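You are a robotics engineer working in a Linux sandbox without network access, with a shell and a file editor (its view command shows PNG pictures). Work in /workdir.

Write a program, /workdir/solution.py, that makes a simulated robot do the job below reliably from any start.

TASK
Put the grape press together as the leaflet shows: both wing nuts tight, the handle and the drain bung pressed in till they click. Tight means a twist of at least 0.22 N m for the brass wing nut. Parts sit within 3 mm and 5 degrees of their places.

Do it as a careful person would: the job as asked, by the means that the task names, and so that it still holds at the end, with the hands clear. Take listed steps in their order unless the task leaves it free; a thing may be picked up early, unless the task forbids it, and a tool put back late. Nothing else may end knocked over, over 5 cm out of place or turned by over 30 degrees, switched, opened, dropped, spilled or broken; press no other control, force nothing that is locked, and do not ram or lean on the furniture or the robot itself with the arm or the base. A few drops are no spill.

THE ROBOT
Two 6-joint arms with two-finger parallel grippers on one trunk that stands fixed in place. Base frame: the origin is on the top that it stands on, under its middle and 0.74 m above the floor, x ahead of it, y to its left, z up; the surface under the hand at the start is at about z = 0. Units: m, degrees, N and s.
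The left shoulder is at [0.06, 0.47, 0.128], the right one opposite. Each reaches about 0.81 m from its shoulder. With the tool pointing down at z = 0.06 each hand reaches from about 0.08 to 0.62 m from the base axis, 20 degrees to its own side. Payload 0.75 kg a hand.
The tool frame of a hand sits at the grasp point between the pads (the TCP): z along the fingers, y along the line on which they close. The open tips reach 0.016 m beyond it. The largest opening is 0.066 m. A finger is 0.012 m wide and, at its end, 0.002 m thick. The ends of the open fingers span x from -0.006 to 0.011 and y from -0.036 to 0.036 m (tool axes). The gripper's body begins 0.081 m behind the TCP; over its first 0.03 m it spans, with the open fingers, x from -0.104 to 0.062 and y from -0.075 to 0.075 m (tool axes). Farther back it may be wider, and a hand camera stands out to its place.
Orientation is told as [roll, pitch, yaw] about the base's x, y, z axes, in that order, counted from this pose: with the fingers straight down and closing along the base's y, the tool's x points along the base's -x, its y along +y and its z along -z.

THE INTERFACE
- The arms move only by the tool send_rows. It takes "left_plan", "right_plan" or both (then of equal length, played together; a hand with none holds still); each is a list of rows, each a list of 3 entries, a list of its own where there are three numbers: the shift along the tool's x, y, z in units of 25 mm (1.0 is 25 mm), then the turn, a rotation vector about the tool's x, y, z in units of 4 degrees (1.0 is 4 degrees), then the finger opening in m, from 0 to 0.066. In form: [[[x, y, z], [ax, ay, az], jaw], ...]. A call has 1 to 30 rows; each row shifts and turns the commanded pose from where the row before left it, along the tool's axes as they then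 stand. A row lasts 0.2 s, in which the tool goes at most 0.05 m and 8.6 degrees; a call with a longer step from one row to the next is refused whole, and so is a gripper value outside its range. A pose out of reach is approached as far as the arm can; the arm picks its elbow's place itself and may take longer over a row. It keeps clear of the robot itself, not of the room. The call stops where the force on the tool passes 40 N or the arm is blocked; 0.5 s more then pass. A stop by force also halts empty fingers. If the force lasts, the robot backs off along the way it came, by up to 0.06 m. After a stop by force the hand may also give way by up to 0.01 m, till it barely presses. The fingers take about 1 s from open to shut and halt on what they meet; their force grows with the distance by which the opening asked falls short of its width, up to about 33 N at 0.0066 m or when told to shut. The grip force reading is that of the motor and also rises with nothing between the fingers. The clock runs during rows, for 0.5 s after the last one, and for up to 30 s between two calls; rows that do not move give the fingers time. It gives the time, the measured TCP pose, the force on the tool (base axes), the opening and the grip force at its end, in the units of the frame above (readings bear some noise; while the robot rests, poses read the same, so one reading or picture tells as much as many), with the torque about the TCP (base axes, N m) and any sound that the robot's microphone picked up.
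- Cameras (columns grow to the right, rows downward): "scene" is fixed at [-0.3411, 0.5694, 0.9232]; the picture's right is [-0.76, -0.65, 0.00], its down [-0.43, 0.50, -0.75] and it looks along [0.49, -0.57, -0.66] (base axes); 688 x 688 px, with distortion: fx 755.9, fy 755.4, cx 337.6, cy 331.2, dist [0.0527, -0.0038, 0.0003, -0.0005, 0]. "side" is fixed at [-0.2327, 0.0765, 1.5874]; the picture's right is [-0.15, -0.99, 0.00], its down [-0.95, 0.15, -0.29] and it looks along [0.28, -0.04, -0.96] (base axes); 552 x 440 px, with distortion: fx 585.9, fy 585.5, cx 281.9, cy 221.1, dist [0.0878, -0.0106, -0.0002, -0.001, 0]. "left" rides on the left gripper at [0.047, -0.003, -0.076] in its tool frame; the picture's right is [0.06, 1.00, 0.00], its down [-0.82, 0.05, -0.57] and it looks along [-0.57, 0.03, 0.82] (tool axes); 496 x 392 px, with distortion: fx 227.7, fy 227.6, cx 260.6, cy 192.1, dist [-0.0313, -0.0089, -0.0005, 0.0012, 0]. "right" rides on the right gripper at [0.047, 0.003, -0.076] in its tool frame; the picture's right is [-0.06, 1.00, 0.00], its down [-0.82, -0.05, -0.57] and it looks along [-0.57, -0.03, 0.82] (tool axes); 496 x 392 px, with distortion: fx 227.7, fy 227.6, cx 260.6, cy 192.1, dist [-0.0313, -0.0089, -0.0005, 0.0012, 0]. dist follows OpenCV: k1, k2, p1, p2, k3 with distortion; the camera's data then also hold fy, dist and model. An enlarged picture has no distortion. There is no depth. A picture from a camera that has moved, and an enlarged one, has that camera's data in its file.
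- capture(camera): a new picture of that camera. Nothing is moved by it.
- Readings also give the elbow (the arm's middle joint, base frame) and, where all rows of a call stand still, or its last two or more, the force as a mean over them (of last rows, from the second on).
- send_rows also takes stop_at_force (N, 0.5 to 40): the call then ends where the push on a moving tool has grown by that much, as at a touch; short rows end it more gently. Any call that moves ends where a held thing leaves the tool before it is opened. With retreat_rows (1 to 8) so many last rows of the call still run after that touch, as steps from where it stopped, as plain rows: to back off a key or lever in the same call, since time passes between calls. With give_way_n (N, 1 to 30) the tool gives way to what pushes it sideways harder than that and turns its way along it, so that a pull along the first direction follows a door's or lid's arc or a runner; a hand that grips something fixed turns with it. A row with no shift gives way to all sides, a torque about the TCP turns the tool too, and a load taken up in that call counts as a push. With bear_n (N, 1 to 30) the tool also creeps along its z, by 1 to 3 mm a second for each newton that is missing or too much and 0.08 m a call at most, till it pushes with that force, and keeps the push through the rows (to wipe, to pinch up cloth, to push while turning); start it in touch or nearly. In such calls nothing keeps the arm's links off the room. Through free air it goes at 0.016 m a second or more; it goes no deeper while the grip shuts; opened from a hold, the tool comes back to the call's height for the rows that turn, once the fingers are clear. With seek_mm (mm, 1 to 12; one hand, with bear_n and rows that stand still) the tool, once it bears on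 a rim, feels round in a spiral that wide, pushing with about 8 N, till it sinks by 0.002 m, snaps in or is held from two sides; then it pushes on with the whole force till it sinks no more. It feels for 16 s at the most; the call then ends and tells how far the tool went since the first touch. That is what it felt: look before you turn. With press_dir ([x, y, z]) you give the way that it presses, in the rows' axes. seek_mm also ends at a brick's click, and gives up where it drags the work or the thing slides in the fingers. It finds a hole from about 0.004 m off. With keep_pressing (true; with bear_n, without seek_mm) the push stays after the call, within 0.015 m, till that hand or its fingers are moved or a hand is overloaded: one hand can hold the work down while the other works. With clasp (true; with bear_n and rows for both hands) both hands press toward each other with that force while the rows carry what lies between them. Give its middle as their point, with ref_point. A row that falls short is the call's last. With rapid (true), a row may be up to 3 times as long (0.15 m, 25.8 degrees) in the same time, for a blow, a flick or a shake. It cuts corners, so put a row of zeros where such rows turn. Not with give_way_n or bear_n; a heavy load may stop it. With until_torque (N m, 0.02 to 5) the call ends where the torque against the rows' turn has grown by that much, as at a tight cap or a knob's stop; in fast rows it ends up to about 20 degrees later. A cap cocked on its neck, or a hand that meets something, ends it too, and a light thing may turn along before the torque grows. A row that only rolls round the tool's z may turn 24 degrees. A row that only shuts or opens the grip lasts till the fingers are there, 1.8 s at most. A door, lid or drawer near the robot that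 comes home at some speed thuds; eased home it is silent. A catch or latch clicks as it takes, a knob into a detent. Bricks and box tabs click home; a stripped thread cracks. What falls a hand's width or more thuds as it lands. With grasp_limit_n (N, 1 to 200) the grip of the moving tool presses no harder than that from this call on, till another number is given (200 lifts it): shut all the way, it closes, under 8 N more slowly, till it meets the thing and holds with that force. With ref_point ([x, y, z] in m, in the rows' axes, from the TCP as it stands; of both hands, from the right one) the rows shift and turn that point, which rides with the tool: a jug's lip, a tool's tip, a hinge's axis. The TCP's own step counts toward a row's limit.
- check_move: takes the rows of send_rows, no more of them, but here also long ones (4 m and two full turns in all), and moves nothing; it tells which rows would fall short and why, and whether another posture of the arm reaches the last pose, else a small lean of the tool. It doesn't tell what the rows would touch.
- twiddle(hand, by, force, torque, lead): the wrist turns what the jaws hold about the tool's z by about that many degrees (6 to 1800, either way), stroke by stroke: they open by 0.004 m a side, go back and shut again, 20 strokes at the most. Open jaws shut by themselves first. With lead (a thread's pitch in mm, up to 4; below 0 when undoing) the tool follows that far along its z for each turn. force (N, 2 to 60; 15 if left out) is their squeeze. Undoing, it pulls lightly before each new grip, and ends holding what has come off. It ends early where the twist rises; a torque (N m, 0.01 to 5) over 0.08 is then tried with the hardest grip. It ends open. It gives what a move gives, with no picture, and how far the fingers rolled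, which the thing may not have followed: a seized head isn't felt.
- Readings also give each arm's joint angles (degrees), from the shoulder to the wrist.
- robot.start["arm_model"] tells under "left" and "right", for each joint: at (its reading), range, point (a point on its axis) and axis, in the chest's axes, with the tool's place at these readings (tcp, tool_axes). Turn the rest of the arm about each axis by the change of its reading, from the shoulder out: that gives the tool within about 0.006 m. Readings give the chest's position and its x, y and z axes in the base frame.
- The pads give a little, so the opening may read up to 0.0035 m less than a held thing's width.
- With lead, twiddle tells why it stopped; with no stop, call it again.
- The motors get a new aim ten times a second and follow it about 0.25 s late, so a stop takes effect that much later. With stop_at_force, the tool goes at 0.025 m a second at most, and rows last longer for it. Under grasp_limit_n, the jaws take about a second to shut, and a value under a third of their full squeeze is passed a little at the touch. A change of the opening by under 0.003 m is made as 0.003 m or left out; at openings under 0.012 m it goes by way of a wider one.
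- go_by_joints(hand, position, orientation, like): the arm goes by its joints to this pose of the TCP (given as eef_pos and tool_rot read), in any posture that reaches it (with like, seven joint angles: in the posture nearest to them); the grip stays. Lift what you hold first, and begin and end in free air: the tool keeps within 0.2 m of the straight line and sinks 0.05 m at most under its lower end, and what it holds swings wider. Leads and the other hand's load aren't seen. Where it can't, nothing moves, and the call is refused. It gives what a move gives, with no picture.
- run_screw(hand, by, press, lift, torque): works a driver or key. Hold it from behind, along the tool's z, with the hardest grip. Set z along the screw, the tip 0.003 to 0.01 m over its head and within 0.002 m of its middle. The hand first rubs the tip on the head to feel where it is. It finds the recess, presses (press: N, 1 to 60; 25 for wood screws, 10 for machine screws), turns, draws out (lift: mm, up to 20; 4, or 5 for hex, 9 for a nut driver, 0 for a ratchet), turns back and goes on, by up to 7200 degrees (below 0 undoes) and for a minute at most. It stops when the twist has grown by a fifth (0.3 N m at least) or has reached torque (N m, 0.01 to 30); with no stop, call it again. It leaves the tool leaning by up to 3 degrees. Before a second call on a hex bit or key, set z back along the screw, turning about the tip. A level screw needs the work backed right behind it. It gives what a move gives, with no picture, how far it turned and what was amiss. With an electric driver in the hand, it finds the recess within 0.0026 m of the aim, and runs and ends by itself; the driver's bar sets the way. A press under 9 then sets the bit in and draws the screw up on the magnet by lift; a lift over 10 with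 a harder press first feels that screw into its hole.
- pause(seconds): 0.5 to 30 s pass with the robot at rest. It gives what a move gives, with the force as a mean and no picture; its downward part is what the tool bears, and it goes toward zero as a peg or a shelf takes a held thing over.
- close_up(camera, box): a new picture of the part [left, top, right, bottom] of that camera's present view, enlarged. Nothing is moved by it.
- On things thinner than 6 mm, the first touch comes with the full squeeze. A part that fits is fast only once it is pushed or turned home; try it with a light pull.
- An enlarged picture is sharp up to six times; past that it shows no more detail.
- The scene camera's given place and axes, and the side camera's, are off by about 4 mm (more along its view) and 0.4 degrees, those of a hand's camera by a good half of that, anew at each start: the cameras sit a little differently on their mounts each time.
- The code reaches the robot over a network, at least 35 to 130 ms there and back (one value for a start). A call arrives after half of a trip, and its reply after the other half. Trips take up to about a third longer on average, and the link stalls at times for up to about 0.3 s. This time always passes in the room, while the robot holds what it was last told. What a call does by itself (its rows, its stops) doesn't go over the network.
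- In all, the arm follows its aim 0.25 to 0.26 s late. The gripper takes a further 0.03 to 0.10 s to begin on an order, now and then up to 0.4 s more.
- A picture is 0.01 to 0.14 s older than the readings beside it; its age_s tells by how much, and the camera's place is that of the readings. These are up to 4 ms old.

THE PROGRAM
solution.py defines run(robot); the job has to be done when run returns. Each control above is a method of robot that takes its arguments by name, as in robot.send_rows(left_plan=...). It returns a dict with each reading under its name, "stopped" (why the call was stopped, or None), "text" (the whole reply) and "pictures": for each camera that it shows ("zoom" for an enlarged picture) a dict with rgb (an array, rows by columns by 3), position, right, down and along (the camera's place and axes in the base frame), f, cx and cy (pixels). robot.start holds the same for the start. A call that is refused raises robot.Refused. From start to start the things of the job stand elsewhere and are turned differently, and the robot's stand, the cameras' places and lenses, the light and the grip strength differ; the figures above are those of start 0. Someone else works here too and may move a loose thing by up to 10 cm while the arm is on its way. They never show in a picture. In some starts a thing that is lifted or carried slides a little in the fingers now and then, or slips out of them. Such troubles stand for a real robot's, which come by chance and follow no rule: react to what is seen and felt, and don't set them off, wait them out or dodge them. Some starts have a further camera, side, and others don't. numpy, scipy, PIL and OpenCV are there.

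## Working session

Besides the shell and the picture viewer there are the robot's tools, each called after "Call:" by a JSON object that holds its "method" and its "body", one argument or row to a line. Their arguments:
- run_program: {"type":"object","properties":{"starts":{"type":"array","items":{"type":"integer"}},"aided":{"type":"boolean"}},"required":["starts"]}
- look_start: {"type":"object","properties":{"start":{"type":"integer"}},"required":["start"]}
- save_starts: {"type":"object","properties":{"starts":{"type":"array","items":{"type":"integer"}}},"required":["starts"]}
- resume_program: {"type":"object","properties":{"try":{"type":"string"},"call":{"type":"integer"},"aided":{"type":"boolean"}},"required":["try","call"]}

Start 0 reads:
t: 0.0
left_eef_pos: [0.3001, 0.4703, 0.3261]
left_tool_rot: [0.0, 0.4, -0.1]
left_force: [0.2, 0.7, -0.8]
left_ft_torque: [-0.01, -0.03, 0.03]
left_width: 0.0661
left_finger_force: 0.1
left_joint angles: [-0.1, -19.3, 0.0, 90.9, 0.0, 108.9, -0.3]
left_elbow: [0.017, 0.47, 0.4313]
right_eef_pos: [0.3005, -0.3402, 0.3009]
right_tool_rot: [-0.1, 0.5, 0.1]
right_force: [0.3, -0.1, 0.3]
right_ft_torque: [-0.03, -0.02, -0.01]
right_width: 0.0661
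right_finger_force: 0.0
right_joint angles: [28.2, -14.5, 0.0, 91.6, 0.2, 103.4, 28.1]
right_elbow: [0.0449, -0.4782, 0.433]
chest position: [-0.0, 0.0, 0.128]
chest axes: [[1.0, -0.0002, 0.0], [0.0002, 1.0, 0.0], [0.0, 0.0, 1.0]]
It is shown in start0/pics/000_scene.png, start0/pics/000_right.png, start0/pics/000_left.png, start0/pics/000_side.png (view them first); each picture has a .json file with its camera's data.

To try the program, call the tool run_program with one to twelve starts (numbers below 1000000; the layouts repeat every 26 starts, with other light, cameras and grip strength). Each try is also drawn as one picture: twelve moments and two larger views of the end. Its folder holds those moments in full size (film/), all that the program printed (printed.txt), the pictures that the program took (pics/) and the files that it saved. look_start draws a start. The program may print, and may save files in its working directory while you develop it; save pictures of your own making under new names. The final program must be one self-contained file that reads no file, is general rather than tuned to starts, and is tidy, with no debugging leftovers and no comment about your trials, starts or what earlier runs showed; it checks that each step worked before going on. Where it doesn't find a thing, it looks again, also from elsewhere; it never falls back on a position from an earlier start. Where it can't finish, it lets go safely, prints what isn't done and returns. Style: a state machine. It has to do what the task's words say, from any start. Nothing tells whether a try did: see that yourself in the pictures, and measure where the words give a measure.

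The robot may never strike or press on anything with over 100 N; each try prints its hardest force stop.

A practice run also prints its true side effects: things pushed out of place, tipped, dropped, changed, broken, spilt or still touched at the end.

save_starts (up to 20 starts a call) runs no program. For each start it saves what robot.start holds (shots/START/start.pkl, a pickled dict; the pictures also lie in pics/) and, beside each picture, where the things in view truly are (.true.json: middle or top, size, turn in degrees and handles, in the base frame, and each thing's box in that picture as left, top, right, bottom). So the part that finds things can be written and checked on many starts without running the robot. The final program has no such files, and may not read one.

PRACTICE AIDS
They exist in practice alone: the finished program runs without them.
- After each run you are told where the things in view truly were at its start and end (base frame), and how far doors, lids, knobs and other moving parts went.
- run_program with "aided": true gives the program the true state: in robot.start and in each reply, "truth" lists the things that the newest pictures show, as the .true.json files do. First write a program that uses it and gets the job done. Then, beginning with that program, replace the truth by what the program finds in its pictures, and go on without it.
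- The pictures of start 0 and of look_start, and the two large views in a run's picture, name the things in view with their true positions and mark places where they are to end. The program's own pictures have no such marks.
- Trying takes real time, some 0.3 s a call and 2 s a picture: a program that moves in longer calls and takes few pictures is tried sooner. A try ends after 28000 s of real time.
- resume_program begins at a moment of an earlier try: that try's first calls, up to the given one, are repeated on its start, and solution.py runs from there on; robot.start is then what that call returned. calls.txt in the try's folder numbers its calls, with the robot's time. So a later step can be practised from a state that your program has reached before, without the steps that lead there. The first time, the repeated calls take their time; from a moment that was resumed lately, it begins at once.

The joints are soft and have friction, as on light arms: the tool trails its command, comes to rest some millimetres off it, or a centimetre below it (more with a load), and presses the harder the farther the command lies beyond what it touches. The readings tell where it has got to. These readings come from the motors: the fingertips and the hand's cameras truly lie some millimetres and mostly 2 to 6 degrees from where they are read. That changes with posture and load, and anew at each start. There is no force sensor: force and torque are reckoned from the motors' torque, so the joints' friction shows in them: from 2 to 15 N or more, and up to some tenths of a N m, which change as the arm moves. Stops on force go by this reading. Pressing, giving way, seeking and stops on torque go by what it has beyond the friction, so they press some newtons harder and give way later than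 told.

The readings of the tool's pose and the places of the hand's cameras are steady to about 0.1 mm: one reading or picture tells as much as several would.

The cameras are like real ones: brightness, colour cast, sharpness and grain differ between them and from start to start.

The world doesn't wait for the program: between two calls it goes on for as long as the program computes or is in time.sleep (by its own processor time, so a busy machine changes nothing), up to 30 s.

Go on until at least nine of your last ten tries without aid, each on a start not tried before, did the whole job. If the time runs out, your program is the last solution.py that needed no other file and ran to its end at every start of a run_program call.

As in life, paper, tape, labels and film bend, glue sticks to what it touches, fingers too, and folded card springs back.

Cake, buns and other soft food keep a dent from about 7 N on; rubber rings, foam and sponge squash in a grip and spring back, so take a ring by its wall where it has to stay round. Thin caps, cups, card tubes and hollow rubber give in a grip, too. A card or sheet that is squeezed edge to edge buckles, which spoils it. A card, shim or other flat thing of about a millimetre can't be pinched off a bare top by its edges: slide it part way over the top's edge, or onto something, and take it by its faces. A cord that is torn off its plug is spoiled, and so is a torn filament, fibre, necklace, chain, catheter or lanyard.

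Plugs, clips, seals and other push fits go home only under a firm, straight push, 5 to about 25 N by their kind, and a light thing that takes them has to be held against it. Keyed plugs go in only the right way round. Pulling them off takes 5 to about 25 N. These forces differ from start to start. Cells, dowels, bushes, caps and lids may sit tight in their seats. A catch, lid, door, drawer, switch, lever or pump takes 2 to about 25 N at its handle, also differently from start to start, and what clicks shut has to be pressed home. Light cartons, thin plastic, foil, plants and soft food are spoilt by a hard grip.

```bash
cd /workdir; ls -laR . | head -60; cat start0/pics/*.json; nproc; free -g; python3 -c "import numpy, scipy, cv2, PIL; print(numpy.__version__, scipy.__version__, cv2.__version__, PIL.__version__)"; pip list 2>/dev/null
```

```text
.:
total 16
drwxr-xr-x  4 agent agent 4096 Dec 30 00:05 .
drwxr-xr-x 22 root  root  4096 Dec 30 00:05 ..
drwxr-xr-x  2 agent agent 4096 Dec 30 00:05 pics
drwxr-xr-x  3 agent agent 4096 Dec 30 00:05 start0

./pics:
total 8
drwxr-xr-x 2 agent agent 4096 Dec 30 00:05 .
drwxr-xr-x 4 agent agent 4096 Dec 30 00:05 ..

./start0:
total 12
drwxr-xr-x 3 agent agent 4096 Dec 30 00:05 .
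drwxr-xr-x 4 agent agent 4096 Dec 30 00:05 ..
drwxr-xr-x 2 agent agent 4096 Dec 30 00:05 pics

./start0/pics:
total 1552
drwxr-xr-x 2 agent agent   4096 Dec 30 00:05 .
drwxr-xr-x 3 agent agent   4096 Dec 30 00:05 ..
-rw-r--r-- 1 agent agent    278 Jan  1  1970 000_left.json
-rw-r--r-- 1 agent agent 193478 Jan  1  1970 000_left.png
-rw-r--r-- 1 agent agent    281 Jan  1  1970 000_right.json
-rw-r--r-- 1 agent agent 270971 Jan  1  1970 000_right.png
-rw-r--r-- 1 agent agent    279 Jan  1  1970 000_scene.json
-rw-r--r-- 1 agent agent 733626 Jan  1  1970 000_scene.png
-rw-r--r-- 1 agent agent    278 Jan  1  1970 000_side.json
-rw-r--r-- 1 agent agent 354287 Jan  1  1970 000_side.png
{"position": [0.2525, 0.4673, 0.4018], "right": [-0.0585, 0.9983, -0.0015], "down": [0.8213, 0.049, 0.5683], "along": [0.5673, 0.0321, -0.8228], "f": 227.7, "cx": 260.6, "cy": 192.1, "fy": 227.6, "dist": [-0.0313, -0.0089, -0.0005, 0.0012, 0], "model": "radial", "age_s": 0.087}{"position": [0.2543, -0.3378, 0.3761], "right": [0.0569, 0.9984, -0.0031], "down": [0.8222, -0.0451, 0.5674], "along": [0.5663, -0.0348, -0.8235], "f": 227.7, "cx": 260.6, "cy": 192.1, "fy": 227.6, "dist": [-0.0313, -0.0089, -0.0005, 0.0012, 0], "model": "radial", "age_s": 0.123}{"position": [-0.3411, 0.5694, 0.9232], "right": [-0.7569, -0.6536, 0.0], "down": [-0.4344, 0.5031, -0.7471], "along": [0.4883, -0.5655, -0.6647], "f": 755.9, "cx": 337.6, "cy": 331.2, "fy": 755.4, "dist": [0.0527, -0.0038, 0.0003, -0.0005, 0], "model": "radial", "age_s": 0.099}{"position": [-0.2327, 0.0765, 1.5874], "right": [-0.1519, -0.9884, 0.0], "down": [-0.9473, 0.1455, -0.2854], "along": [0.2821, -0.0433, -0.9584], "f": 585.9, "cx": 281.9, "cy": 221.1, "fy": 585.5, "dist": [0.0878, -0.0106, -0.0002, -0.001, 0], "model": "radial", "age_s": 0.11}2
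               total        used        free      shared  buff/cache   available
Mem:               3           0           3           0           0           3
Swap:              0           0           0
2.3.5 1.16.1 4.12.0 12.3.0
```

View /workdir/start0/pics/000_scene.png

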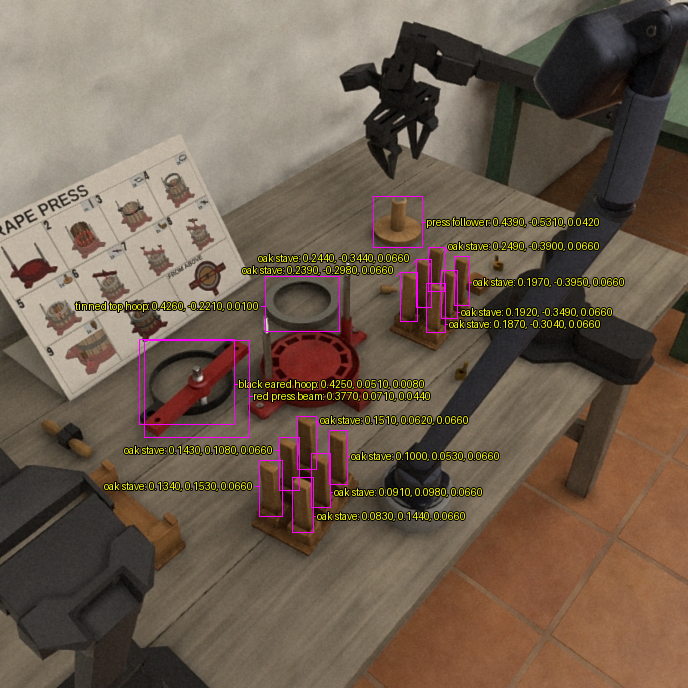

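View /workdir/start0/pics/000_side.png

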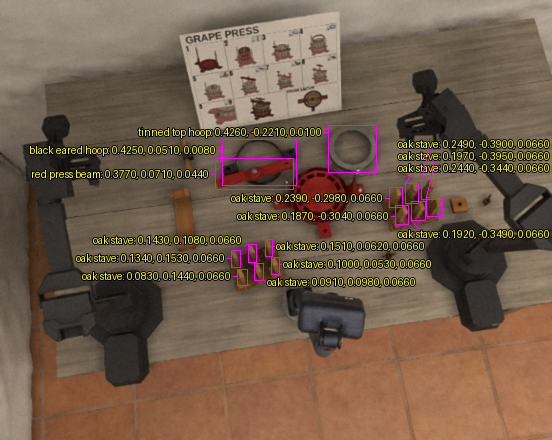

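View /workdir/start0/pics/000_left.png

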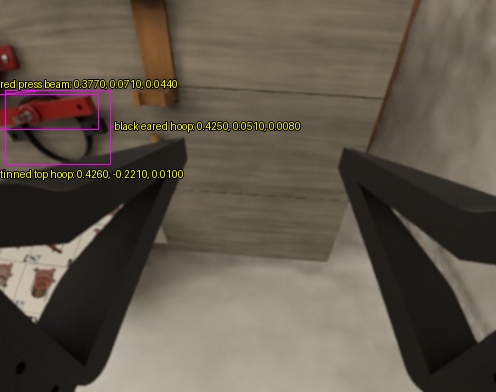

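View /workdir/start0/pics/000_right.png

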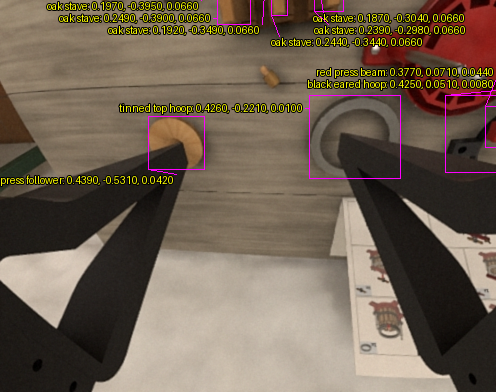

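Call:
{"method": "save_starts", "body": {
  "starts": [0,1,2,3,4,5,6,7,8,9,10,11,12,13,14,15,16,17,18,19]
}}

```text
shots/0: start.pkl, pics/000_scene.true.json, pics/000_right.true.json, pics/000_left.true.json, pics/000_side.true.json
shots/1: start.pkl, pics/000_scene.true.json, pics/000_right.true.json, pics/000_left.true.json, pics/000_side.true.json
shots/2: start.pkl, pics/000_scene.true.json, pics/000_right.true.json, pics/000_left.true.json, pics/000_side.true.json
shots/3: start.pkl, pics/000_scene.true.json, pics/000_right.true.json, pics/000_left.true.json, pics/000_side.true.json
shots/4: start.pkl, pics/000_scene.true.json, pics/000_right.true.json, pics/000_left.true.json, pics/000_side.true.json
shots/5: start.pkl, pics/000_scene.true.json, pics/000_right.true.json, pics/000_left.true.json, pics/000_side.true.json
shots/6: start.pkl, pics/000_scene.true.json, pics/000_right.true.json, pics/000_left.true.json, pics/000_side.true.json
shots/7: start.pkl, pics/000_scene.true.json, pics/000_right.true.json, pics/000_left.true.json, pics/000_side.true.json
shots/8: start.pkl, pics/000_scene.true.json, pics/000_right.true.json, pics/000_left.true.json, pics/000_side.true.json
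shots/9: start.pkl, pics/000_scene.true.json, pics/000_right.true.json, pics/000_left.true.json, pics/000_side.true.json
shots/10: start.pkl, pics/000_scene.true.json, pics/000_right.true.json, pics/000_left.true.json, pics/000_side.true.json
shots/11: start.pkl, pics/000_scene.true.json, pics/000_right.true.json, pics/000_left.true.json, pics/000_side.true.json
shots/12: start.pkl, pics/000_scene.true.json, pics/000_right.true.json, pics/000_left.true.json, pics/000_side.true.json
shots/13: start.pkl, pics/000_scene.true.json, pics/000_right.true.json, pics/000_left.true.json, pics/000_side.true.json
shots/14: start.pkl, pics/000_scene.true.json, pics/000_right.true.json, pics/000_left.true.json, pics/000_side.true.json
shots/15: start.pkl, pics/000_scene.true.json, pics/000_right.true.json, pics/000_left.true.json, pics/000_side.true.json
shots/16: start.pkl, pics/000_scene.true.json, pics/000_right.true.json, pics/000_left.true.json, pics/000_side.true.json
shots/17: start.pkl, pics/000_scene.true.json, pics/000_right.true.json, pics/000_left.true.json, pics/000_side.true.json
shots/18: start.pkl, pics/000_scene.true.json, pics/000_right.true.json, pics/000_left.true.json, pics/000_side.true.json
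shots/19: start.pkl, pics/000_scene.true.json, pics/000_right.true.json, pics/000_left.true.json, pics/000_side.true.json
```

```bash
cd /workdir; ls -R shots | head -40; cat shots/0/pics/*scene.true.json
```

```text
shots:
0
1
10
11
12
13
14
15
16
17
18
19
2
3
4
5
6
7
8
9

shots/0:
pics
start.pkl

shots/0/pics:
000_left.json
000_left.png
000_left.true.json
000_right.json
000_right.png
000_right.true.json
000_scene.json
000_scene.png
000_scene.true.json
000_side.json
000_side.png
000_side.true.json

{"time_s": 0.0, "things": [{"name": "oak stave", "centre": [0.083, 0.144, 0.066], "size": [0.012, 0.023, 0.115], "yaw": -80.0, "tilt": 0, "foot_top_z": [0.008, 0.123], "box": [292, 477, 313, 532]}, {"name": "oak stave", "centre": [0.134, 0.153, 0.066], "size": [0.012, 0.023, 0.115], "yaw": -80.0, "tilt": 0, "foot_top_z": [0.008, 0.123], "box": [259, 460, 282, 516]}, {"name": "oak stave", "centre": [0.091, 0.098, 0.066], "size": [0.012, 0.023, 0.115], "yaw": -80.0, "tilt": 0, "foot_top_z": [0.008, 0.123], "box": [311, 453, 330, 507]}, {"name": "oak stave", "centre": [0.143, 0.108, 0.066], "size": [0.012, 0.023, 0.115], "yaw": -80.0, "tilt": 0, "foot_top_z": [0.008, 0.123], "box": [279, 437, 299, 490]}, {"name": "oak stave", "centre": [0.1, 0.053, 0.066], "size": [0.012, 0.023, 0.115], "yaw": -80.0, "tilt": 0, "foot_top_z": [0.008, 0.123], "box": [329, 430, 347, 484]}, {"name": "oak stave", "centre": [0.151, 0.062, 0.066], "size": [0.012, 0.023, 0.115], "yaw": -80.0, "tilt": 0, "foot_top_z": [0.008, 0.123], "box": [297, 416, 316, 469]}, {"name": "oak stave", "centre": [0.187, -0.304, 0.066], "size": [0.012, 0.023, 0.115], "yaw": -84.0, "tilt": 0, "foot_top_z": [0.008, 0.123], "box": [426, 283, 445, 332]}, {"name": "oak stave", "centre": [0.239, -0.298, 0.066], "size": [0.012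, 0.023, 0.115], "yaw": -84.0, "tilt": 0, "foot_top_z": [0.008, 0.123], "box": [400, 272, 417, 321]}, {"name": "oak stave", "centre": [0.192, -0.349, 0.066], "size": [0.012, 0.023, 0.115], "yaw": -84.0, "tilt": 0, "foot_top_z": [0.008, 0.123], "box": [441, 270, 457, 318]}, {"name": "oak stave", "centre": [0.244, -0.344, 0.066], "size": [0.012, 0.023, 0.115], "yaw": -84.0, "tilt": 0, "foot_top_z": [0.008, 0.123], "box": [416, 259, 431, 307]}, {"name": "oak stave", "centre": [0.197, -0.395, 0.066], "size": [0.012, 0.023, 0.115], "yaw": -84.0, "tilt": 0, "foot_top_z": [0.008, 0.123], "box": [454, 256, 469, 305]}, {"name": "oak stave", "centre": [0.249, -0.39, 0.066], "size": [0.012, 0.023, 0.115], "yaw": -84.0, "tilt": 0, "foot_top_z": [0.008, 0.123], "box": [428, 247, 444, 291]}, {"name": "black eared hoop", "centre": [0.425, 0.051, 0.008], "size": [0.216, 0.139, 0.016], "yaw": -83.0, "tilt": 0, "foot_top_z": [0.0, 0.016], "box": [139, 339, 234, 424]}, {"name": "tinned top hoop", "centre": [0.426, -0.221, 0.01], "size": [0.139, 0.139, 0.019], "yaw": 79.0, "tilt": 0, "foot_top_z": [0.0, 0.019], "box": [265, 276, 339, 331]}, {"name": "press follower", "centre": [0.439, -0.531, 0.042], "size": [0.101, 0.101, 0.084], "yaw": -156.0, "tilt": 0, "foot_top_z": [0.0, 0.084], "box": [373, 196, 422, 247]}, {"name": "red press beam", "centre": [0.377, 0.071, 0.044], "size": [0.22, 0.034, 0.087], "yaw": 98.0, "tilt": 0, "foot_top_z": [0.0, 0.087], "box": [144, 340, 249, 437]}]}
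```

Call:
{"method": "save_starts", "body": {
  "starts": [20,21,22,23,24,25,26,27,28,29,30,31,32,33,34,35,36,37,38,39]
}}

```text
shots/20: start.pkl, pics/000_scene.true.json, pics/000_right.true.json, pics/000_left.true.json, pics/000_side.true.json
shots/21: start.pkl, pics/000_scene.true.json, pics/000_right.true.json, pics/000_left.true.json, pics/000_side.true.json
shots/22: start.pkl, pics/000_scene.true.json, pics/000_right.true.json, pics/000_left.true.json, pics/000_side.true.json
shots/23: start.pkl, pics/000_scene.true.json, pics/000_right.true.json, pics/000_left.true.json, pics/000_side.true.json
shots/24: start.pkl, pics/000_scene.true.json, pics/000_right.true.json, pics/000_left.true.json, pics/000_side.true.json
shots/25: start.pkl, pics/000_scene.true.json, pics/000_right.true.json, pics/000_left.true.json, pics/000_side.true.json
shots/26: start.pkl, pics/000_scene.true.json, pics/000_right.true.json, pics/000_left.true.json, pics/000_side.true.json
shots/27: start.pkl, pics/000_scene.true.json, pics/000_right.true.json, pics/000_left.true.json, pics/000_side.true.json
shots/28: start.pkl, pics/000_scene.true.json, pics/000_right.true.json, pics/000_left.true.json, pics/000_side.true.json
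shots/29: start.pkl, pics/000_scene.true.json, pics/000_right.true.json, pics/000_left.true.json, pics/000_side.true.json
shots/30: start.pkl, pics/000_scene.true.json, pics/000_right.true.json, pics/000_left.true.json, pics/000_side.true.json
shots/31: start.pkl, pics/000_scene.true.json, pics/000_right.true.json, pics/000_left.true.json, pics/000_side.true.json
shots/32: start.pkl, pics/000_scene.true.json, pics/000_right.true.json, pics/000_left.true.json, pics/000_side.true.json
shots/33: start.pkl, pics/000_scene.true.json, pics/000_right.true.json, pics/000_left.true.json, pics/000_side.true.json
shots/34: start.pkl, pics/000_scene.true.json, pics/000_right.true.json, pics/000_left.true.json, pics/000_side.true.json
shots/35: start.pkl, pics/000_scene.true.json, pics/000_right.true.json, pics/000_left.true.json, pics/000_side.true.json
shots/36: start.pkl, pics/000_scene.true.json, pics/000_right.true.json, pics/000_left.true.json, pics/000_side.true.json
shots/37: start.pkl, pics/000_scene.true.json, pics/000_right.true.json, pics/000_left.true.json, pics/000_side.true.json
shots/38: start.pkl, pics/000_scene.true.json, pics/000_right.true.json, pics/000_left.true.json, pics/000_side.true.json
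shots/39: start.pkl, pics/000_scene.true.json, pics/000_right.true.json, pics/000_left.true.json, pics/000_side.true.json
```

```bash
cd /workdir; python3 -c "
import pickle, numpy as np, json
s=pickle.load(open('shots/0/start.pkl','rb'))
for k,v in s.items():
    if k=='pictures':
        for c,p in v.items():
            print(c,{kk:(vv.shape if kk=='rgb' else vv) for kk,vv in p.items()})
    else: print(k,':',v)
for i in range(0,6):
    names={}
    for c in ['scene','side','left','right']:
        try: t=json.load(open(f'shots/{i}/pics/000_{c}.true.json'))
        except: continue
        for th in t['things']:
            if th['name']!='oak stave': names[th['name']]={k:v for k,v in th.items() if k not in('box','name')}
    print(i)
    for n in names: print('   ',n,names[n])
"

```

```text
stopped : None
text : t: 0.0
left_eef_pos: [0.3001, 0.4703, 0.3261]
left_tool_rot: [0.0, 0.4, -0.1]
left_force: [0.2, 0.7, -0.8]
left_ft_torque: [-0.01, -0.03, 0.03]
left_width: 0.0661
left_finger_force: 0.1
left_joint angles: [-0.1, -19.3, 0.0, 90.9, 0.0, 108.9, -0.3]
left_elbow: [0.017, 0.47, 0.4313]
right_eef_pos: [0.3005, -0.3402, 0.3009]
right_tool_rot: [-0.1, 0.5, 0.1]
right_force: [0.3, -0.1, 0.3]
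right_ft_torque: [-0.03, -0.02, -0.01]
right_width: 0.0661
right_finger_force: 0.0
right_joint angles: [28.2, -14.5, 0.0, 91.6, 0.2, 103.4, 28.1]
right_elbow: [0.0449, -0.4782, 0.433]
chest position: [-0.0, 0.0, 0.128]
chest axes: [[1.0, -0.0002, 0.0], [0.0002, 1.0, 0.0], [0.0, 0.0, 1.0]]
t : 0.0
left_eef_pos : [0.3001, 0.4703, 0.3261]
left_tool_rot : [0.0, 0.4, -0.1]
left_force : [0.2, 0.7, -0.8]
left_ft_torque : [-0.01, -0.03, 0.03]
left_width : 0.0661
left_finger_force : 0.1
left_joint angles : [-0.1, -19.3, 0.0, 90.9, 0.0, 108.9, -0.3]
left_elbow : [0.017, 0.47, 0.4313]
right_eef_pos : [0.3005, -0.3402, 0.3009]
right_tool_rot : [-0.1, 0.5, 0.1]
right_force : [0.3, -0.1, 0.3]
right_ft_torque : [-0.03, -0.02, -0.01]
right_width : 0.0661
right_finger_force : 0.0
right_joint angles : [28.2, -14.5, 0.0, 91.6, 0.2, 103.4, 28.1]
right_elbow : [0.0449, -0.4782, 0.433]
chest position : [-0.0, 0.0, 0.128]
chest axes : [[1.0, -0.0002, 0.0], [0.0002, 1.0, 0.0], [0.0, 0.0, 1.0]]
scene {'position': array([-0.3411,  0.5694,  0.9232]), 'right': array([-0.7569, -0.6536,  0.    ]), 'down': array([-0.4344,  0.5031, -0.7471]), 'along': array([ 0.4883, -0.5655, -0.6647]), 'f': 755.9, 'cx': 337.6, 'cy': 331.2, 'fy': 755.4, 'dist': array([ 0.0527, -0.0038,  0.0003, -0.0005,  0.    ]), 'model': 'radial', 'age_s': 0.099, 'rgb': (688, 688, 3)}
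right {'position': array([ 0.2543, -0.3378,  0.3761]), 'right': array([ 0.0569,  0.9984, -0.0031]), 'down': array([ 0.8222, -0.0451,  0.5674]), 'along': array([ 0.5663, -0.0348, -0.8235]), 'f': 227.7, 'cx': 260.6, 'cy': 192.1, 'fy': 227.6, 'dist': array([-0.0313, -0.0089, -0.0005,  0.0012,  0.    ]), 'model': 'radial', 'age_s': 0.123, 'rgb': (392, 496, 3)}
left {'position': array([0.2525, 0.4673, 0.4018]), 'right': array([-0.0585,  0.9983, -0.0015]), 'down': array([0.8213, 0.049 , 0.5683]), 'along': array([ 0.5673,  0.0321, -0.8228]), 'f': 227.7, 'cx': 260.6, 'cy': 192.1, 'fy': 227.6, 'dist': array([-0.0313, -0.0089, -0.0005,  0.0012,  0.    ]), 'model': 'radial', 'age_s': 0.087, 'rgb': (392, 496, 3)}
side {'position': array([-0.2327,  0.0765,  1.5874]), 'right': array([-0.1519, -0.9884,  0.    ]), 'down': array([-0.9473,  0.1455, -0.2854]), 'along': array([ 0.2821, -0.0433, -0.9584]), 'f': 585.9, 'cx': 281.9, 'cy': 221.1, 'fy': 585.5, 'dist': array([ 0.0878, -0.0106, -0.0002, -0.001 ,  0.    ]), 'model': 'radial', 'age_s': 0.11, 'rgb': (440, 552, 3)}
arm_model : {'left': {'at': [-0.12, -19.32, 0.0, 90.89, 0.04, 108.91, -0.28], 'range': [[-175.0, 175.0], [-104.0, 70.0], [0.0, 0.0], [2.0, 178.0], [-175.0, 175.0], [-105.0, 126.0], [-175.0, 175.0]], 'point': [[0.06, 0.47, -0.048], [0.06, 0.47, 0.0], [0.06, 0.47, 0.0], [0.017, 0.4699, 0.3028], [0.2067, 0.4703, 0.3661], [0.3016, 0.4705, 0.3977], [0.3007, 0.4704, 0.2929]], 'axis': [[0.0, 0.0, -1.0], [-0.0021, 1.0, 0.0], [0.0, 0.0, 0.0], [-0.0021, 1.0, 0.0], [-0.9487, -0.002, -0.3161], [-0.0019, 1.0, -0.0007], [0.0084, 0.0007, 1.0]], 'slides': [False, False, False, False, False, False, False], 'tcp': [0.3, 0.4704, 0.1979], 'tool_axes': [[-1.0, 0.0023, 0.0076], [0.0023, 1.0, -0.0007], [-0.0076, -0.0007, -1.0]]}, 'right': {'at':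 [28.23, -14.5, 0.0, 91.6, 0.2, 103.43, 28.12], 'range': [[-175.0, 175.0], [-104.0, 70.0], [0.0, 0.0], [2.0, 178.0], [-175.0, 175.0], [-105.0, 126.0], [-175.0, 175.0]], 'point': [[0.06, -0.47, -0.048], [0.06, -0.47, 0.0], [0.06, -0.47, 0.0], [0.0446, -0.4783, 0.3054], [0.2164, -0.386, 0.35], [0.3023, -0.3399, 0.3723], [0.3013, -0.3401, 0.2676]], 'axis': [[0.0, 0.0, 1.0], [-0.4729, 0.8811, 0.0], [0.0, 0.0, 0.0], [-0.4729, 0.8811, 0.0], [0.8589, 0.461, 0.2232], [-0.4736, 0.8807, 0.0034], [-0.0098, -0.0015, -1.0]], 'slides': [False, False, False, False, False, False, False], 'tcp': [0.3004, -0.3402, 0.1726], 'tool_axes': [[-1.0, -0.0018, 0.009], [-0.0018, 1.0, -0.0014], [-0.009, -0.0015, -1.0]]}}
0
    black eared hoop {'centre': [0.425, 0.051, 0.008], 'size': [0.216, 0.139, 0.016], 'yaw': -83.0, 'tilt': 0, 'foot_top_z': [0.0, 0.016]}
    tinned top hoop {'centre': [0.426, -0.221, 0.01], 'size': [0.139, 0.139, 0.019], 'yaw': 79.0, 'tilt': 0, 'foot_top_z': [0.0, 0.019]}
    press follower {'centre': [0.439, -0.531, 0.042], 'size': [0.101, 0.101, 0.084], 'yaw': -156.0, 'tilt': 0, 'foot_top_z': [0.0, 0.084]}
    red press beam {'centre': [0.377, 0.071, 0.044], 'size': [0.22, 0.034, 0.087], 'yaw': 98.0, 'tilt': 0, 'foot_top_z': [0.0, 0.087]}
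1
    black eared hoop {'centre': [0.394, 0.188, 0.008], 'size': [0.216, 0.139, 0.016], 'yaw': -83.0, 'tilt': 0, 'foot_top_z': [0.0, 0.016]}
    tinned top hoop {'centre': [0.418, -0.279, 0.01], 'size': [0.139, 0.139, 0.019], 'yaw': -63.0, 'tilt': 0, 'foot_top_z': [0.0, 0.019]}
    press follower {'centre': [0.235, -0.547, 0.042], 'size': [0.101, 0.101, 0.084], 'yaw': 29.0, 'tilt': 0, 'foot_top_z': [0.0, 0.084]}
    red press beam {'centre': [0.513, 0.456, 0.044], 'size': [0.22, 0.034, 0.087], 'yaw': -101.0, 'tilt': 0, 'foot_top_z': [0.0, 0.087]}
2
    black eared hoop {'centre': [0.397, 0.106, 0.008], 'size': [0.216, 0.139, 0.016], 'yaw': -90.0, 'tilt': 0, 'foot_top_z': [0.0, 0.016]}
    tinned top hoop {'centre': [0.402, -0.251, 0.01], 'size': [0.139, 0.139, 0.019], 'yaw': 6.0, 'tilt': 0, 'foot_top_z': [0.0, 0.019]}
    press follower {'centre': [0.396, -0.452, 0.042], 'size': [0.101, 0.101, 0.084], 'yaw': 98.0, 'tilt': 0, 'foot_top_z': [0.0, 0.084]}
    red press beam {'centre': [0.529, 0.338, 0.044], 'size': [0.22, 0.034, 0.087], 'yaw': -65.0, 'tilt': 0, 'foot_top_z': [0.0, 0.087]}
3
    black eared hoop {'centre': [0.413, 0.118, 0.008], 'size': [0.216, 0.139, 0.016], 'yaw': -92.0, 'tilt': 0, 'foot_top_z': [0.0, 0.016]}
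    tinned top hoop {'centre': [0.403, -0.277, 0.01], 'size': [0.139, 0.139, 0.019], 'yaw': -145.0, 'tilt': 0, 'foot_top_z': [0.0, 0.019]}
    press follower {'centre': [0.547, -0.471, 0.042], 'size': [0.101, 0.101, 0.084], 'yaw': -140.0, 'tilt': 0, 'foot_top_z': [0.0, 0.084]}
    red press beam {'centre': [0.218, -0.048, 0.044], 'size': [0.22, 0.034, 0.087], 'yaw': -7.0, 'tilt': 0, 'foot_top_z': [0.0, 0.087]}
4
    black eared hoop {'centre': [0.411, 0.115, 0.008], 'size': [0.216, 0.139, 0.016], 'yaw': -82.0, 'tilt': 0, 'foot_top_z': [0.0, 0.016]}
    tinned top hoop {'centre': [0.398, -0.189, 0.01], 'size': [0.139, 0.139, 0.019], 'yaw': -97.0, 'tilt': 0, 'foot_top_z': [0.0, 0.019]}
    press follower {'centre': [0.315, -0.401, 0.042], 'size': [0.101, 0.101, 0.084], 'yaw': -87.0, 'tilt': 0, 'foot_top_z': [0.0, 0.084]}
    red press beam {'centre': [0.39, 0.488, 0.044], 'size': [0.22, 0.034, 0.087], 'yaw': -154.0, 'tilt': 0, 'foot_top_z': [0.0, 0.087]}
5
    black eared hoop {'centre': [0.416, 0.011, 0.008], 'size': [0.216, 0.139, 0.016], 'yaw': -96.0, 'tilt': 0, 'foot_top_z': [0.0, 0.016]}
    tinned top hoop {'centre': [0.367, -0.323, 0.01], 'size': [0.139, 0.139, 0.019], 'yaw': -56.0, 'tilt': 0, 'foot_top_z': [0.0, 0.019]}
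    press follower {'centre': [0.461, -0.523, 0.042], 'size': [0.101, 0.101, 0.084], 'yaw': 69.0, 'tilt': 0, 'foot_top_z': [0.0, 0.084]}
    red press beam {'centre': [0.336, 0.325, 0.056], 'size': [0.22, 0.034, 0.087], 'yaw': -22.0, 'tilt': 0, 'foot_top_z': [0.013, 0.1]}
```

```bash
cd /workdir; mkdir -p tmp; cat > tools_m.py <<'E'
import pickle, numpy as np, cv2
def load(i): return pickle.load(open(f'/workdir/shots/{i}/start.pkl','rb'))
def montage(ims,cols,name):
    h=max(i.shape[0] for i in ims); w=max(i.shape[1] for i in ims)
    rows=(len(ims)+cols-1)//cols
    M=np.zeros((rows*h,cols*w,3),np.uint8)
    for k,im in enumerate(ims):
        r,c=divmod(k,cols); M[r*h:r*h+im.shape[0],c*w:c*w+im.shape[1]]=im
    cv2.imwrite(name,M[...,::-1])
E
python3 -c "
from tools_m import *
for i in range(40):
    s=load(i); p=s['pictures']
    print(i,list(p),p['scene']['position'],p['scene']['along'],p['scene']['f'],p['scene']['rgb'].shape,p['left']['f'],p['left']['rgb'].shape,s['left_eef_pos'],s['right_eef_pos'],s['left_elbow'])
for k in range(0,26,6):
    ims=[]
    for i in range(k,min(k+6,26)):
        im=load(i)['pictures']['scene']['rgb'].copy(); cv2.putText(im,str(i),(10,30),0,1,(255,0,0),2); ims.append(im)
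    montage(ims,3,f'tmp/m{k}.png')
"

```

```text
0 ['scene', 'right', 'left', 'side'] [-0.3411  0.5694  0.9232] [ 0.4883 -0.5655 -0.6647] 755.9 (688, 688, 3) 227.7 (392, 496, 3) [0.3001, 0.4703, 0.3261] [0.3005, -0.3402, 0.3009] [0.017, 0.47, 0.4313]
1 ['scene', 'right', 'left', 'side'] [0.1251 0.7055 1.038 ] [ 0.1179 -0.5127 -0.8504] 687.7 (688, 688, 3) 227.7 (392, 496, 3) [0.2933, 0.1992, 0.3001] [0.2807, -0.0748, 0.298] [0.1051, 0.4181, 0.4261]
2 ['scene', 'right', 'left', 'side'] [ 0.095  -0.7509  1.0272] [ 0.1157  0.4993 -0.8587] 670.1 (688, 688, 3) 227.7 (392, 496, 3) [0.2843, 0.0605, 0.2989] [0.315, -0.276, 0.3002] [0.1589, 0.2891, 0.354]
3 ['scene', 'right', 'left', 'side'] [-0.3832  0.8174  0.9937] [ 0.4949 -0.6258 -0.6029] 937.8 (688, 688, 3) 227.7 (392, 496, 3) [0.2864, 0.0501, 0.2977] [0.2953, -0.1961, 0.2993] [0.1709, 0.265, 0.3258]
4 ['scene', 'right', 'left', 'side'] [-0.3413 -0.6522  0.8427] [ 0.5704  0.5001 -0.6516] 677.2 (688, 688, 3) 227.7 (392, 496, 3) [0.2792, 0.0804, 0.299] [0.2899, -0.2031, 0.3] [0.145, 0.318, 0.3799]
5 ['scene', 'right', 'left', 'side'] [-0.3846 -0.791   1.2968] [ 0.459   0.4392 -0.7723] 815.3 (688, 688, 3) 227.7 (392, 496, 3) [0.3007, 0.47, 0.3397] [0.2751, -0.3562, 0.344] [0.022, 0.4699, 0.4319]
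6 ['scene', 'right', 'left', 'side'] [-0.3028  0.561   1.357 ] [ 0.3384 -0.4481 -0.8275] 915.1 (688, 688, 3) 227.7 (392, 496, 3) [0.3004, 0.47, 0.326] [0.3185, -0.3485, 0.3006] [0.0168, 0.47, 0.4309]
7 ['scene', 'right', 'left', 'side'] [-0.3594  0.4707  0.8728] [ 0.5727 -0.4717 -0.6704] 612.6 (688, 688, 3) 227.7 (392, 496, 3) [0.2732, 0.0989, 0.2992] [0.2605, -0.1287, 0.2997] [0.134, 0.341, 0.3948]
8 ['scene', 'right', 'left', 'side'] [-0.2193  0.5668  0.9427] [ 0.3842 -0.5142 -0.7668] 681.7 (688, 688, 3) 227.7 (392, 496, 3) [0.3, 0.4701, 0.3264] [0.319, -0.2717, 0.3005] [0.0169, 0.47, 0.4311]
9 ['scene', 'right', 'left', 'side'] [-0.2779 -0.5894  0.8667] [ 0.478   0.5258 -0.7036] 554.6 (688, 688, 3) 227.7 (392, 496, 3) [0.2895, 0.3027, 0.3347] [0.3004, -0.47, 0.326] [0.0619, 0.4681, 0.434]
10 ['scene', 'right', 'left', 'side'] [-0.3608  0.5494  0.8578] [ 0.4824 -0.5305 -0.6971] 763.0 (688, 688, 3) 227.7 (392, 496, 3) [0.3004, 0.4703, 0.3258] [0.2871, -0.3044, 0.3008] [0.0171, 0.47, 0.4311]
11 ['scene', 'right', 'left', 'side'] [-0.6734 -0.9091  1.4684] [ 0.4919  0.4721 -0.7315] 937.8 (688, 688, 3) 227.7 (392, 496, 3) [0.3119, 0.1677, 0.2989] [0.2595, -0.1303, 0.2994] [0.1289, 0.387, 0.4141]
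12 ['scene', 'right', 'left', 'side'] [-0.3976  0.8314  1.0957] [ 0.4781 -0.5783 -0.6611] 798.9 (688, 688, 3) 227.7 (392, 496, 3) [0.3969, 0.4706, 0.2946] [0.2782, -0.2193, 0.3004] [0.1058, 0.47, 0.43]
13 ['scene', 'right', 'left', 'side'] [-0.1788  0.6362  0.9187] [ 0.3849 -0.5258 -0.7585] 663.3 (688, 688, 3) 227.7 (392, 496, 3) [0.3005, 0.4697, 0.3342] [0.2886, -0.205, 0.3373] [0.0209, 0.4701, 0.4311]
14 ['scene', 'right', 'left', 'side'] [-0.3312  0.4804  0.957 ] [ 0.5402 -0.3873 -0.7471] 907.6 (688, 688, 3) 227.7 (392, 496, 3) [0.2689, 0.1098, 0.3238] [0.2688, -0.1094, 0.2993] [0.1339, 0.343, 0.3957]
15 ['scene', 'right', 'left', 'side'] [-0.4746 -0.9148  1.0593] [ 0.5219  0.5633 -0.6406] 794.3 (688, 688, 3) 227.7 (392, 496, 3) [0.2769, 0.0883, 0.2986] [0.3026, -0.1846, 0.2998] [0.141, 0.3282, 0.387]
16 ['scene', 'right', 'left', 'side'] [-0.1611 -0.4404  1.0729] [ 0.3378  0.4211 -0.8417] 700.2 (688, 688, 3) 227.7 (392, 496, 3) [0.3131, 0.2778, 0.3] [0.3005, -0.4703, 0.3264] [0.082, 0.4529, 0.4329]
17 ['scene', 'right', 'left', 'side'] [-0.4017 -0.5315  1.3489] [ 0.4171  0.3917 -0.8201] 824.1 (688, 688, 3) 227.7 (392, 496, 3) [0.3391, 0.3064, 0.3006] [0.3009, -0.47, 0.3265] [0.088, 0.4531, 0.432]
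18 ['scene', 'right', 'left', 'side'] [-0.6467 -1.2474  1.1308] [ 0.4821  0.6785 -0.5542] 937.8 (688, 688, 3) 227.7 (392, 496, 3) [0.2613, 0.1268, 0.3001] [0.2888, -0.0468, 0.2982] [0.1169, 0.3729, 0.4123]
19 ['scene', 'right', 'left', 'side'] [-0.208  -0.6323  1.3657] [ 0.3019  0.4522 -0.8392] 897.5 (688, 688, 3) 227.7 (392, 496, 3) [0.3513, 0.3807, 0.3008] [0.3004, -0.47, 0.326] [0.0728, 0.4659, 0.4341]
20 ['scene', 'right', 'left', 'side'] [-0.2657 -0.5253  0.9768] [ 0.4262  0.4839 -0.7644] 616.2 (688, 688, 3) 227.7 (392, 496, 3) [0.2849, 0.3071, 0.3007] [0.3009, -0.4703, 0.3264] [0.0489, 0.478, 0.434]
21 ['scene', 'right', 'left', 'side'] [-0.5939 -0.7304  1.0984] [ 0.5606  0.4909 -0.6669] 793.2 (688, 688, 3) 227.7 (392, 496, 3) [0.2865, 0.3049, 0.3011] [0.3003, -0.4699, 0.3266] [0.0521, 0.4761, 0.434]
22 ['scene', 'right', 'left', 'side'] [-0.391  -0.5588  0.7916] [ 0.5929  0.5248 -0.6108] 512.0 (688, 688, 3) 227.7 (392, 496, 3) [0.2996, 0.2927, 0.3003] [0.3003, -0.4701, 0.3266] [0.0663, 0.4658, 0.434]
23 ['scene', 'right', 'left', 'side'] [-0.3988 -0.69    1.2251] [ 0.4404  0.4877 -0.7538] 794.3 (688, 688, 3) 227.7 (392, 496, 3) [0.33, 0.3843, 0.3308] [0.3004, -0.47, 0.3261] [0.061, 0.4701, 0.434]
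24 ['scene', 'right', 'left', 'side'] [-0.4236 -0.9639  1.0367] [ 0.4737  0.5956 -0.6487] 786.7 (688, 688, 3) 227.7 (392, 496, 3) [0.2795, 0.0786, 0.299] [0.2912, -0.2021, 0.3001] [0.146, 0.3161, 0.378]
25 ['scene', 'right', 'left', 'side'] [-0.0576 -0.8055  0.8143] [ 0.3098  0.7014 -0.6419] 562.9 (688, 688, 3) 227.7 (392, 496, 3) [0.2743, 0.0959, 0.2996] [0.2638, -0.1208, 0.2991] [0.1362, 0.338, 0.3928]
26 ['scene', 'right', 'left', 'side'] [-0.197  0.432  1.106] [ 0.3747 -0.3722 -0.8492] 934.5 (688, 688, 3) 227.7 (392, 496, 3) [0.3, 0.4703, 0.326] [0.3268, -0.3566, 0.3007] [0.0169, 0.4701, 0.431]
27 ['scene', 'right', 'left', 'side'] [-0.2402 -0.6763  0.9649] [ 0.3946  0.5008 -0.7704] 644.1 (688, 688, 3) 227.7 (392, 496, 3) [0.3071, 0.1776, 0.2996] [0.2744, -0.0951, 0.2985] [0.1219, 0.3971, 0.4182]
28 ['scene', 'right', 'left', 'side'] [-0.3748  0.572   1.2819] [ 0.4754 -0.4011 -0.783 ] 937.8 (688, 688, 3) 227.7 (392, 496, 3) [0.3971, 0.4696, 0.2945] [0.3004, -0.1876, 0.2994] [0.1059, 0.47, 0.4299]
29 ['scene', 'right', 'left', 'side'] [-0.0982  0.5236  1.0369] [ 0.3133 -0.524  -0.792 ] 770.5 (688, 688, 3) 227.7 (392, 496, 3) [0.3008, 0.4699, 0.3263] [0.3196, -0.2705, 0.3005] [0.0171, 0.47, 0.431]
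30 ['scene', 'right', 'left', 'side'] [0.6359 0.812  0.763 ] [-0.368  -0.6735 -0.6411] 761.0 (688, 688, 3) 227.7 (392, 496, 3) [0.2833, 0.0647, 0.2985] [0.2961, -0.1942, 0.3001] [0.156, 0.2959, 0.36]
31 ['scene', 'right', 'left', 'side'] [-0.4957 -1.0674  0.9468] [ 0.5392  0.625  -0.5645] 791.4 (688, 688, 3) 227.7 (392, 496, 3) [0.3007, 0.4697, 0.3263] [0.2559, -0.3317, 0.3745] [0.0168, 0.47, 0.4311]
32 ['scene', 'right', 'left', 'side'] [-0.2439  0.4869  0.975 ] [ 0.3827 -0.5181 -0.7649] 675.3 (688, 688, 3) 227.7 (392, 496, 3) [0.3007, 0.4699, 0.3259] [0.3632, -0.3451, 0.2999] [0.017, 0.4701, 0.4312]
33 ['scene', 'right', 'left', 'side'] [-0.382   0.5041  0.8208] [ 0.6001 -0.5061 -0.6195] 603.7 (688, 688, 3) 227.7 (392, 496, 3) [0.2744, 0.0961, 0.2995] [0.3061, -0.1788, 0.3] [0.136, 0.338, 0.393]
34 ['scene', 'right', 'left', 'side'] [-0.1925  0.4736  1.029 ] [ 0.4252 -0.4394 -0.7913] 790.1 (688, 688, 3) 227.7 (392, 496, 3) [0.3001, 0.4701, 0.3262] [0.364, -0.3485, 0.3006] [0.0169, 0.4699, 0.4311]
35 ['scene', 'right', 'left', 'side'] [-0.4141 -0.807   1.1072] [ 0.4473  0.5632 -0.6948] 820.9 (688, 688, 3) 227.7 (392, 496, 3) [0.2826, 0.3092, 0.3624] [0.3002, -0.4699, 0.3261] [0.0642, 0.4668, 0.4341]
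36 ['scene', 'right', 'left', 'side'] [-0.1087  0.569   1.0006] [ 0.2912 -0.5354 -0.7928] 800.7 (688, 688, 3) 227.7 (392, 496, 3) [0.3007, 0.4702, 0.3257] [0.364, -0.4162, 0.3004] [0.0169, 0.47, 0.431]
37 ['scene', 'right', 'left', 'side'] [-0.3379 -0.7029  1.2754] [ 0.3916  0.4588 -0.7976] 796.9 (688, 688, 3) 227.7 (392, 496, 3) [0.2624, 0.1236, 0.2992] [0.2578, -0.1332, 0.3001] [0.1191, 0.3689, 0.4109]
38 ['scene', 'right', 'left', 'side'] [-0.5329  0.808   1.0065] [ 0.5813 -0.5627 -0.5878] 776.2 (688, 688, 3) 227.7 (392, 496, 3) [0.3969, 0.4708, 0.2949] [0.2805, -0.2163, 0.3005] [0.1061, 0.47, 0.43]
39 ['scene', 'right', 'left', 'side'] [-0.4913  0.7485  1.1269] [ 0.5355 -0.4754 -0.698 ] 937.8 (688, 688, 3) 227.7 (392, 496, 3) [0.2862, 0.0501, 0.2975] [0.2799, -0.2169, 0.3005] [0.1709, 0.265, 0.3258]
```

View /workdir/tmp/m0.png

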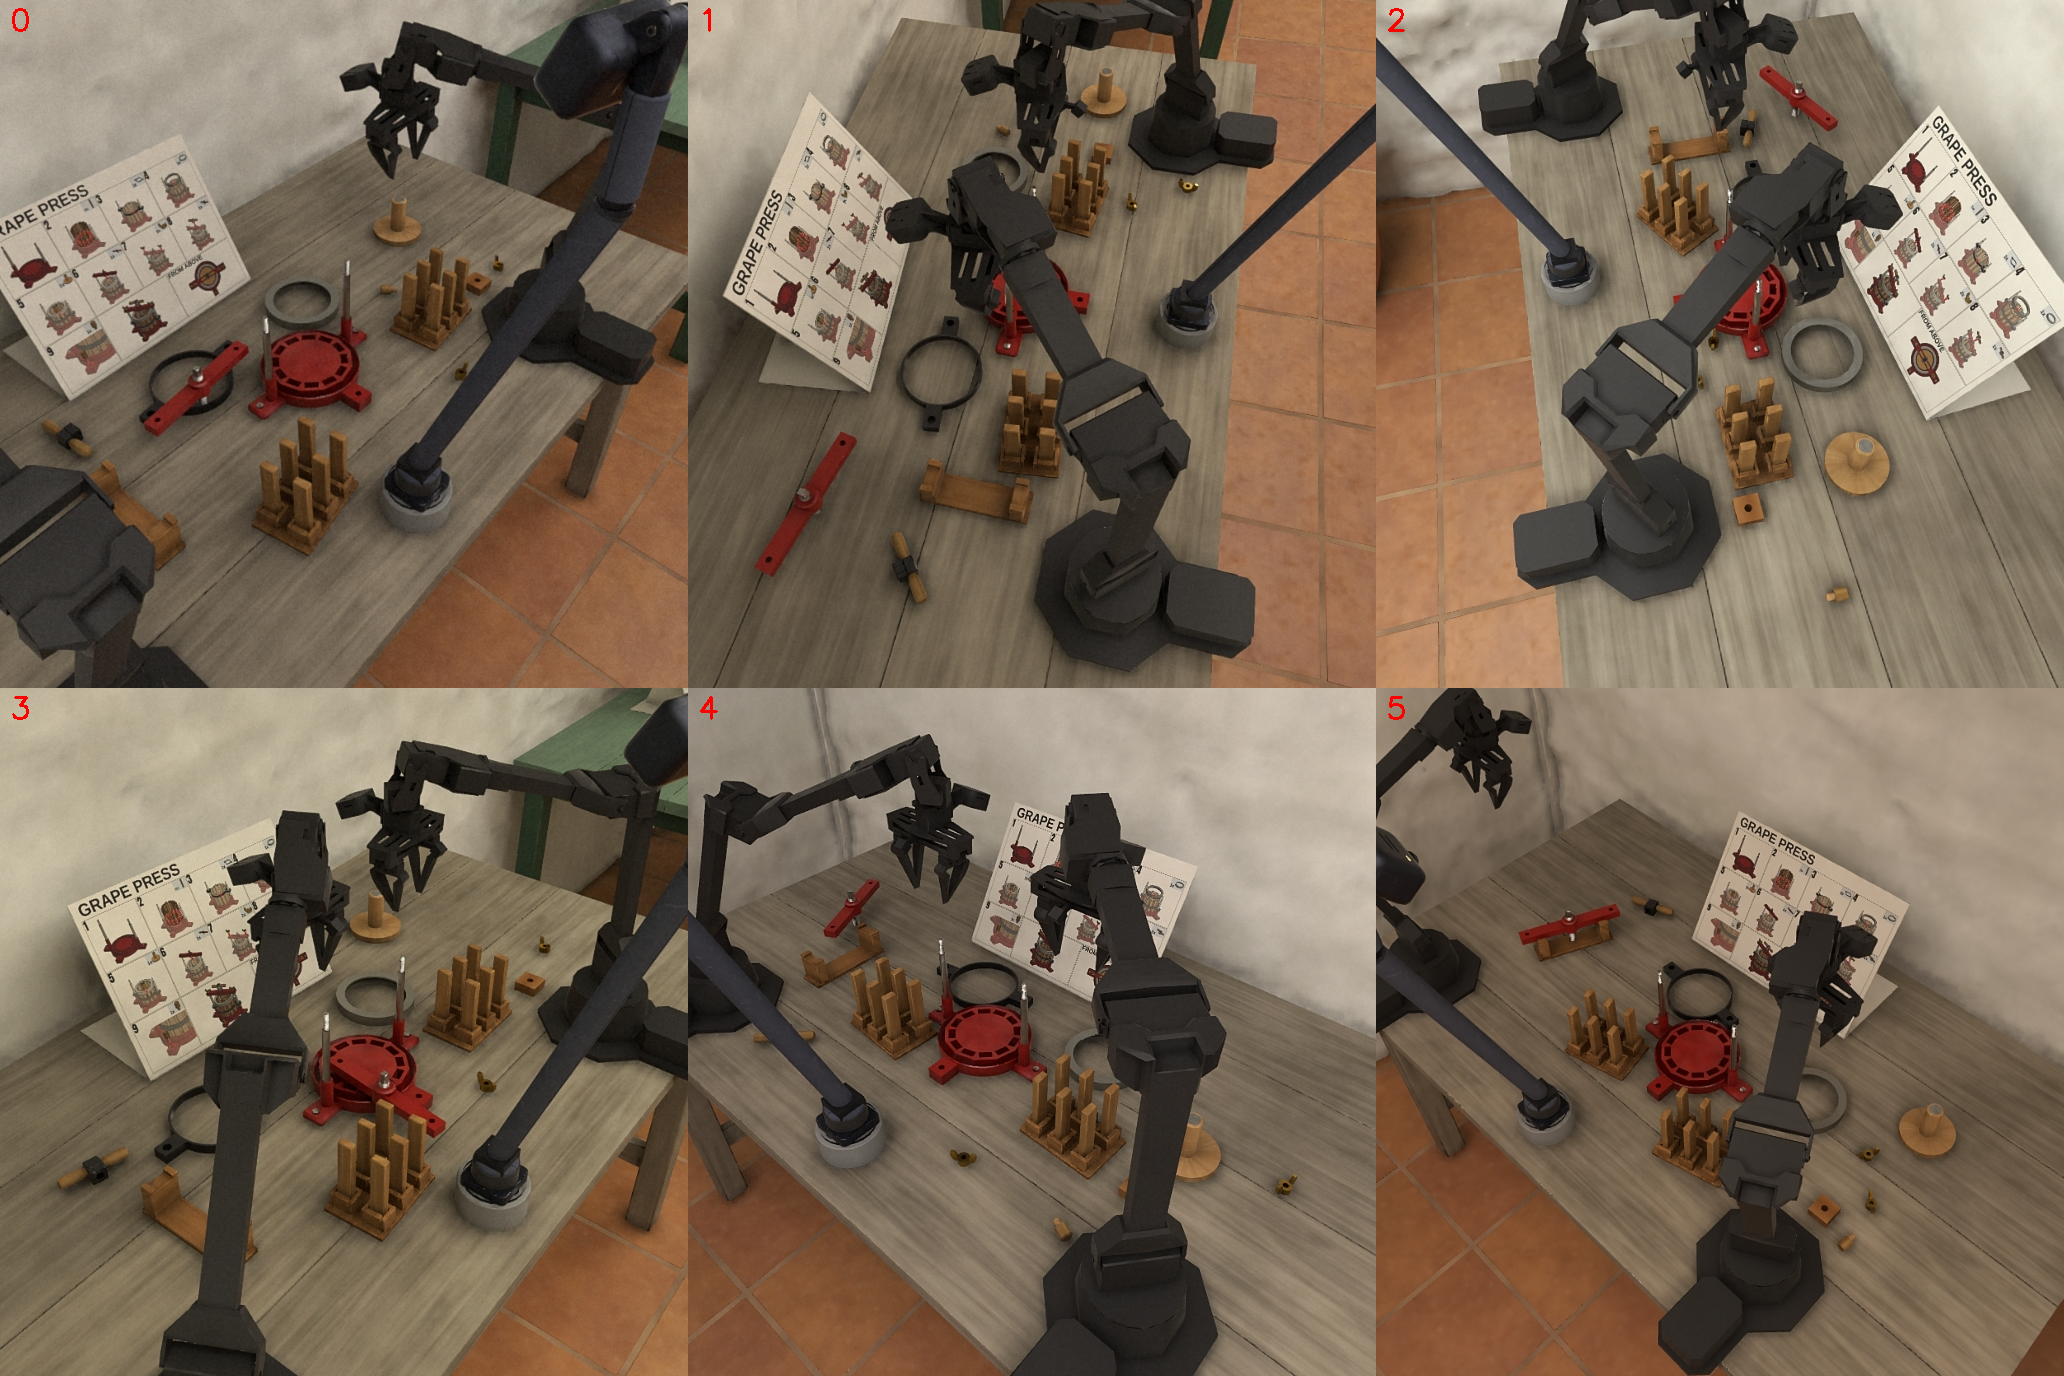

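```bash
cd /workdir; cat > solution.py <<'E'
import numpy as np
def run(robot):
    print(robot.start.keys())
    for t in robot.start.get('truth',[]): print(t)
    r=robot.pause(seconds=3)
    print(r['text'])
    r=robot.close_up(camera='scene',box=[0,130,260,400])
    print(r['text']); print({k:(v if k!='rgb' else v.shape) for k,v in r['pictures']['zoom'].items()})
    for t in r.get('truth',[]): print(t)
    for box in ([0,190,120,310],[100,140,220,260],[30,270,150,390],[120,220,240,340],[240,250,380,420],[130,320,260,450],[20,390,120,490],[360,180,520,340],[240,400,370,560],[430,340,490,400],[450,240,520,310],[360,265,410,315]):
        r=robot.close_up(camera='scene',box=box)
        for t in r.get('truth',[]): print(t)
        print()
    r=robot.capture(camera='side')
E
```

```text
(no output)
```

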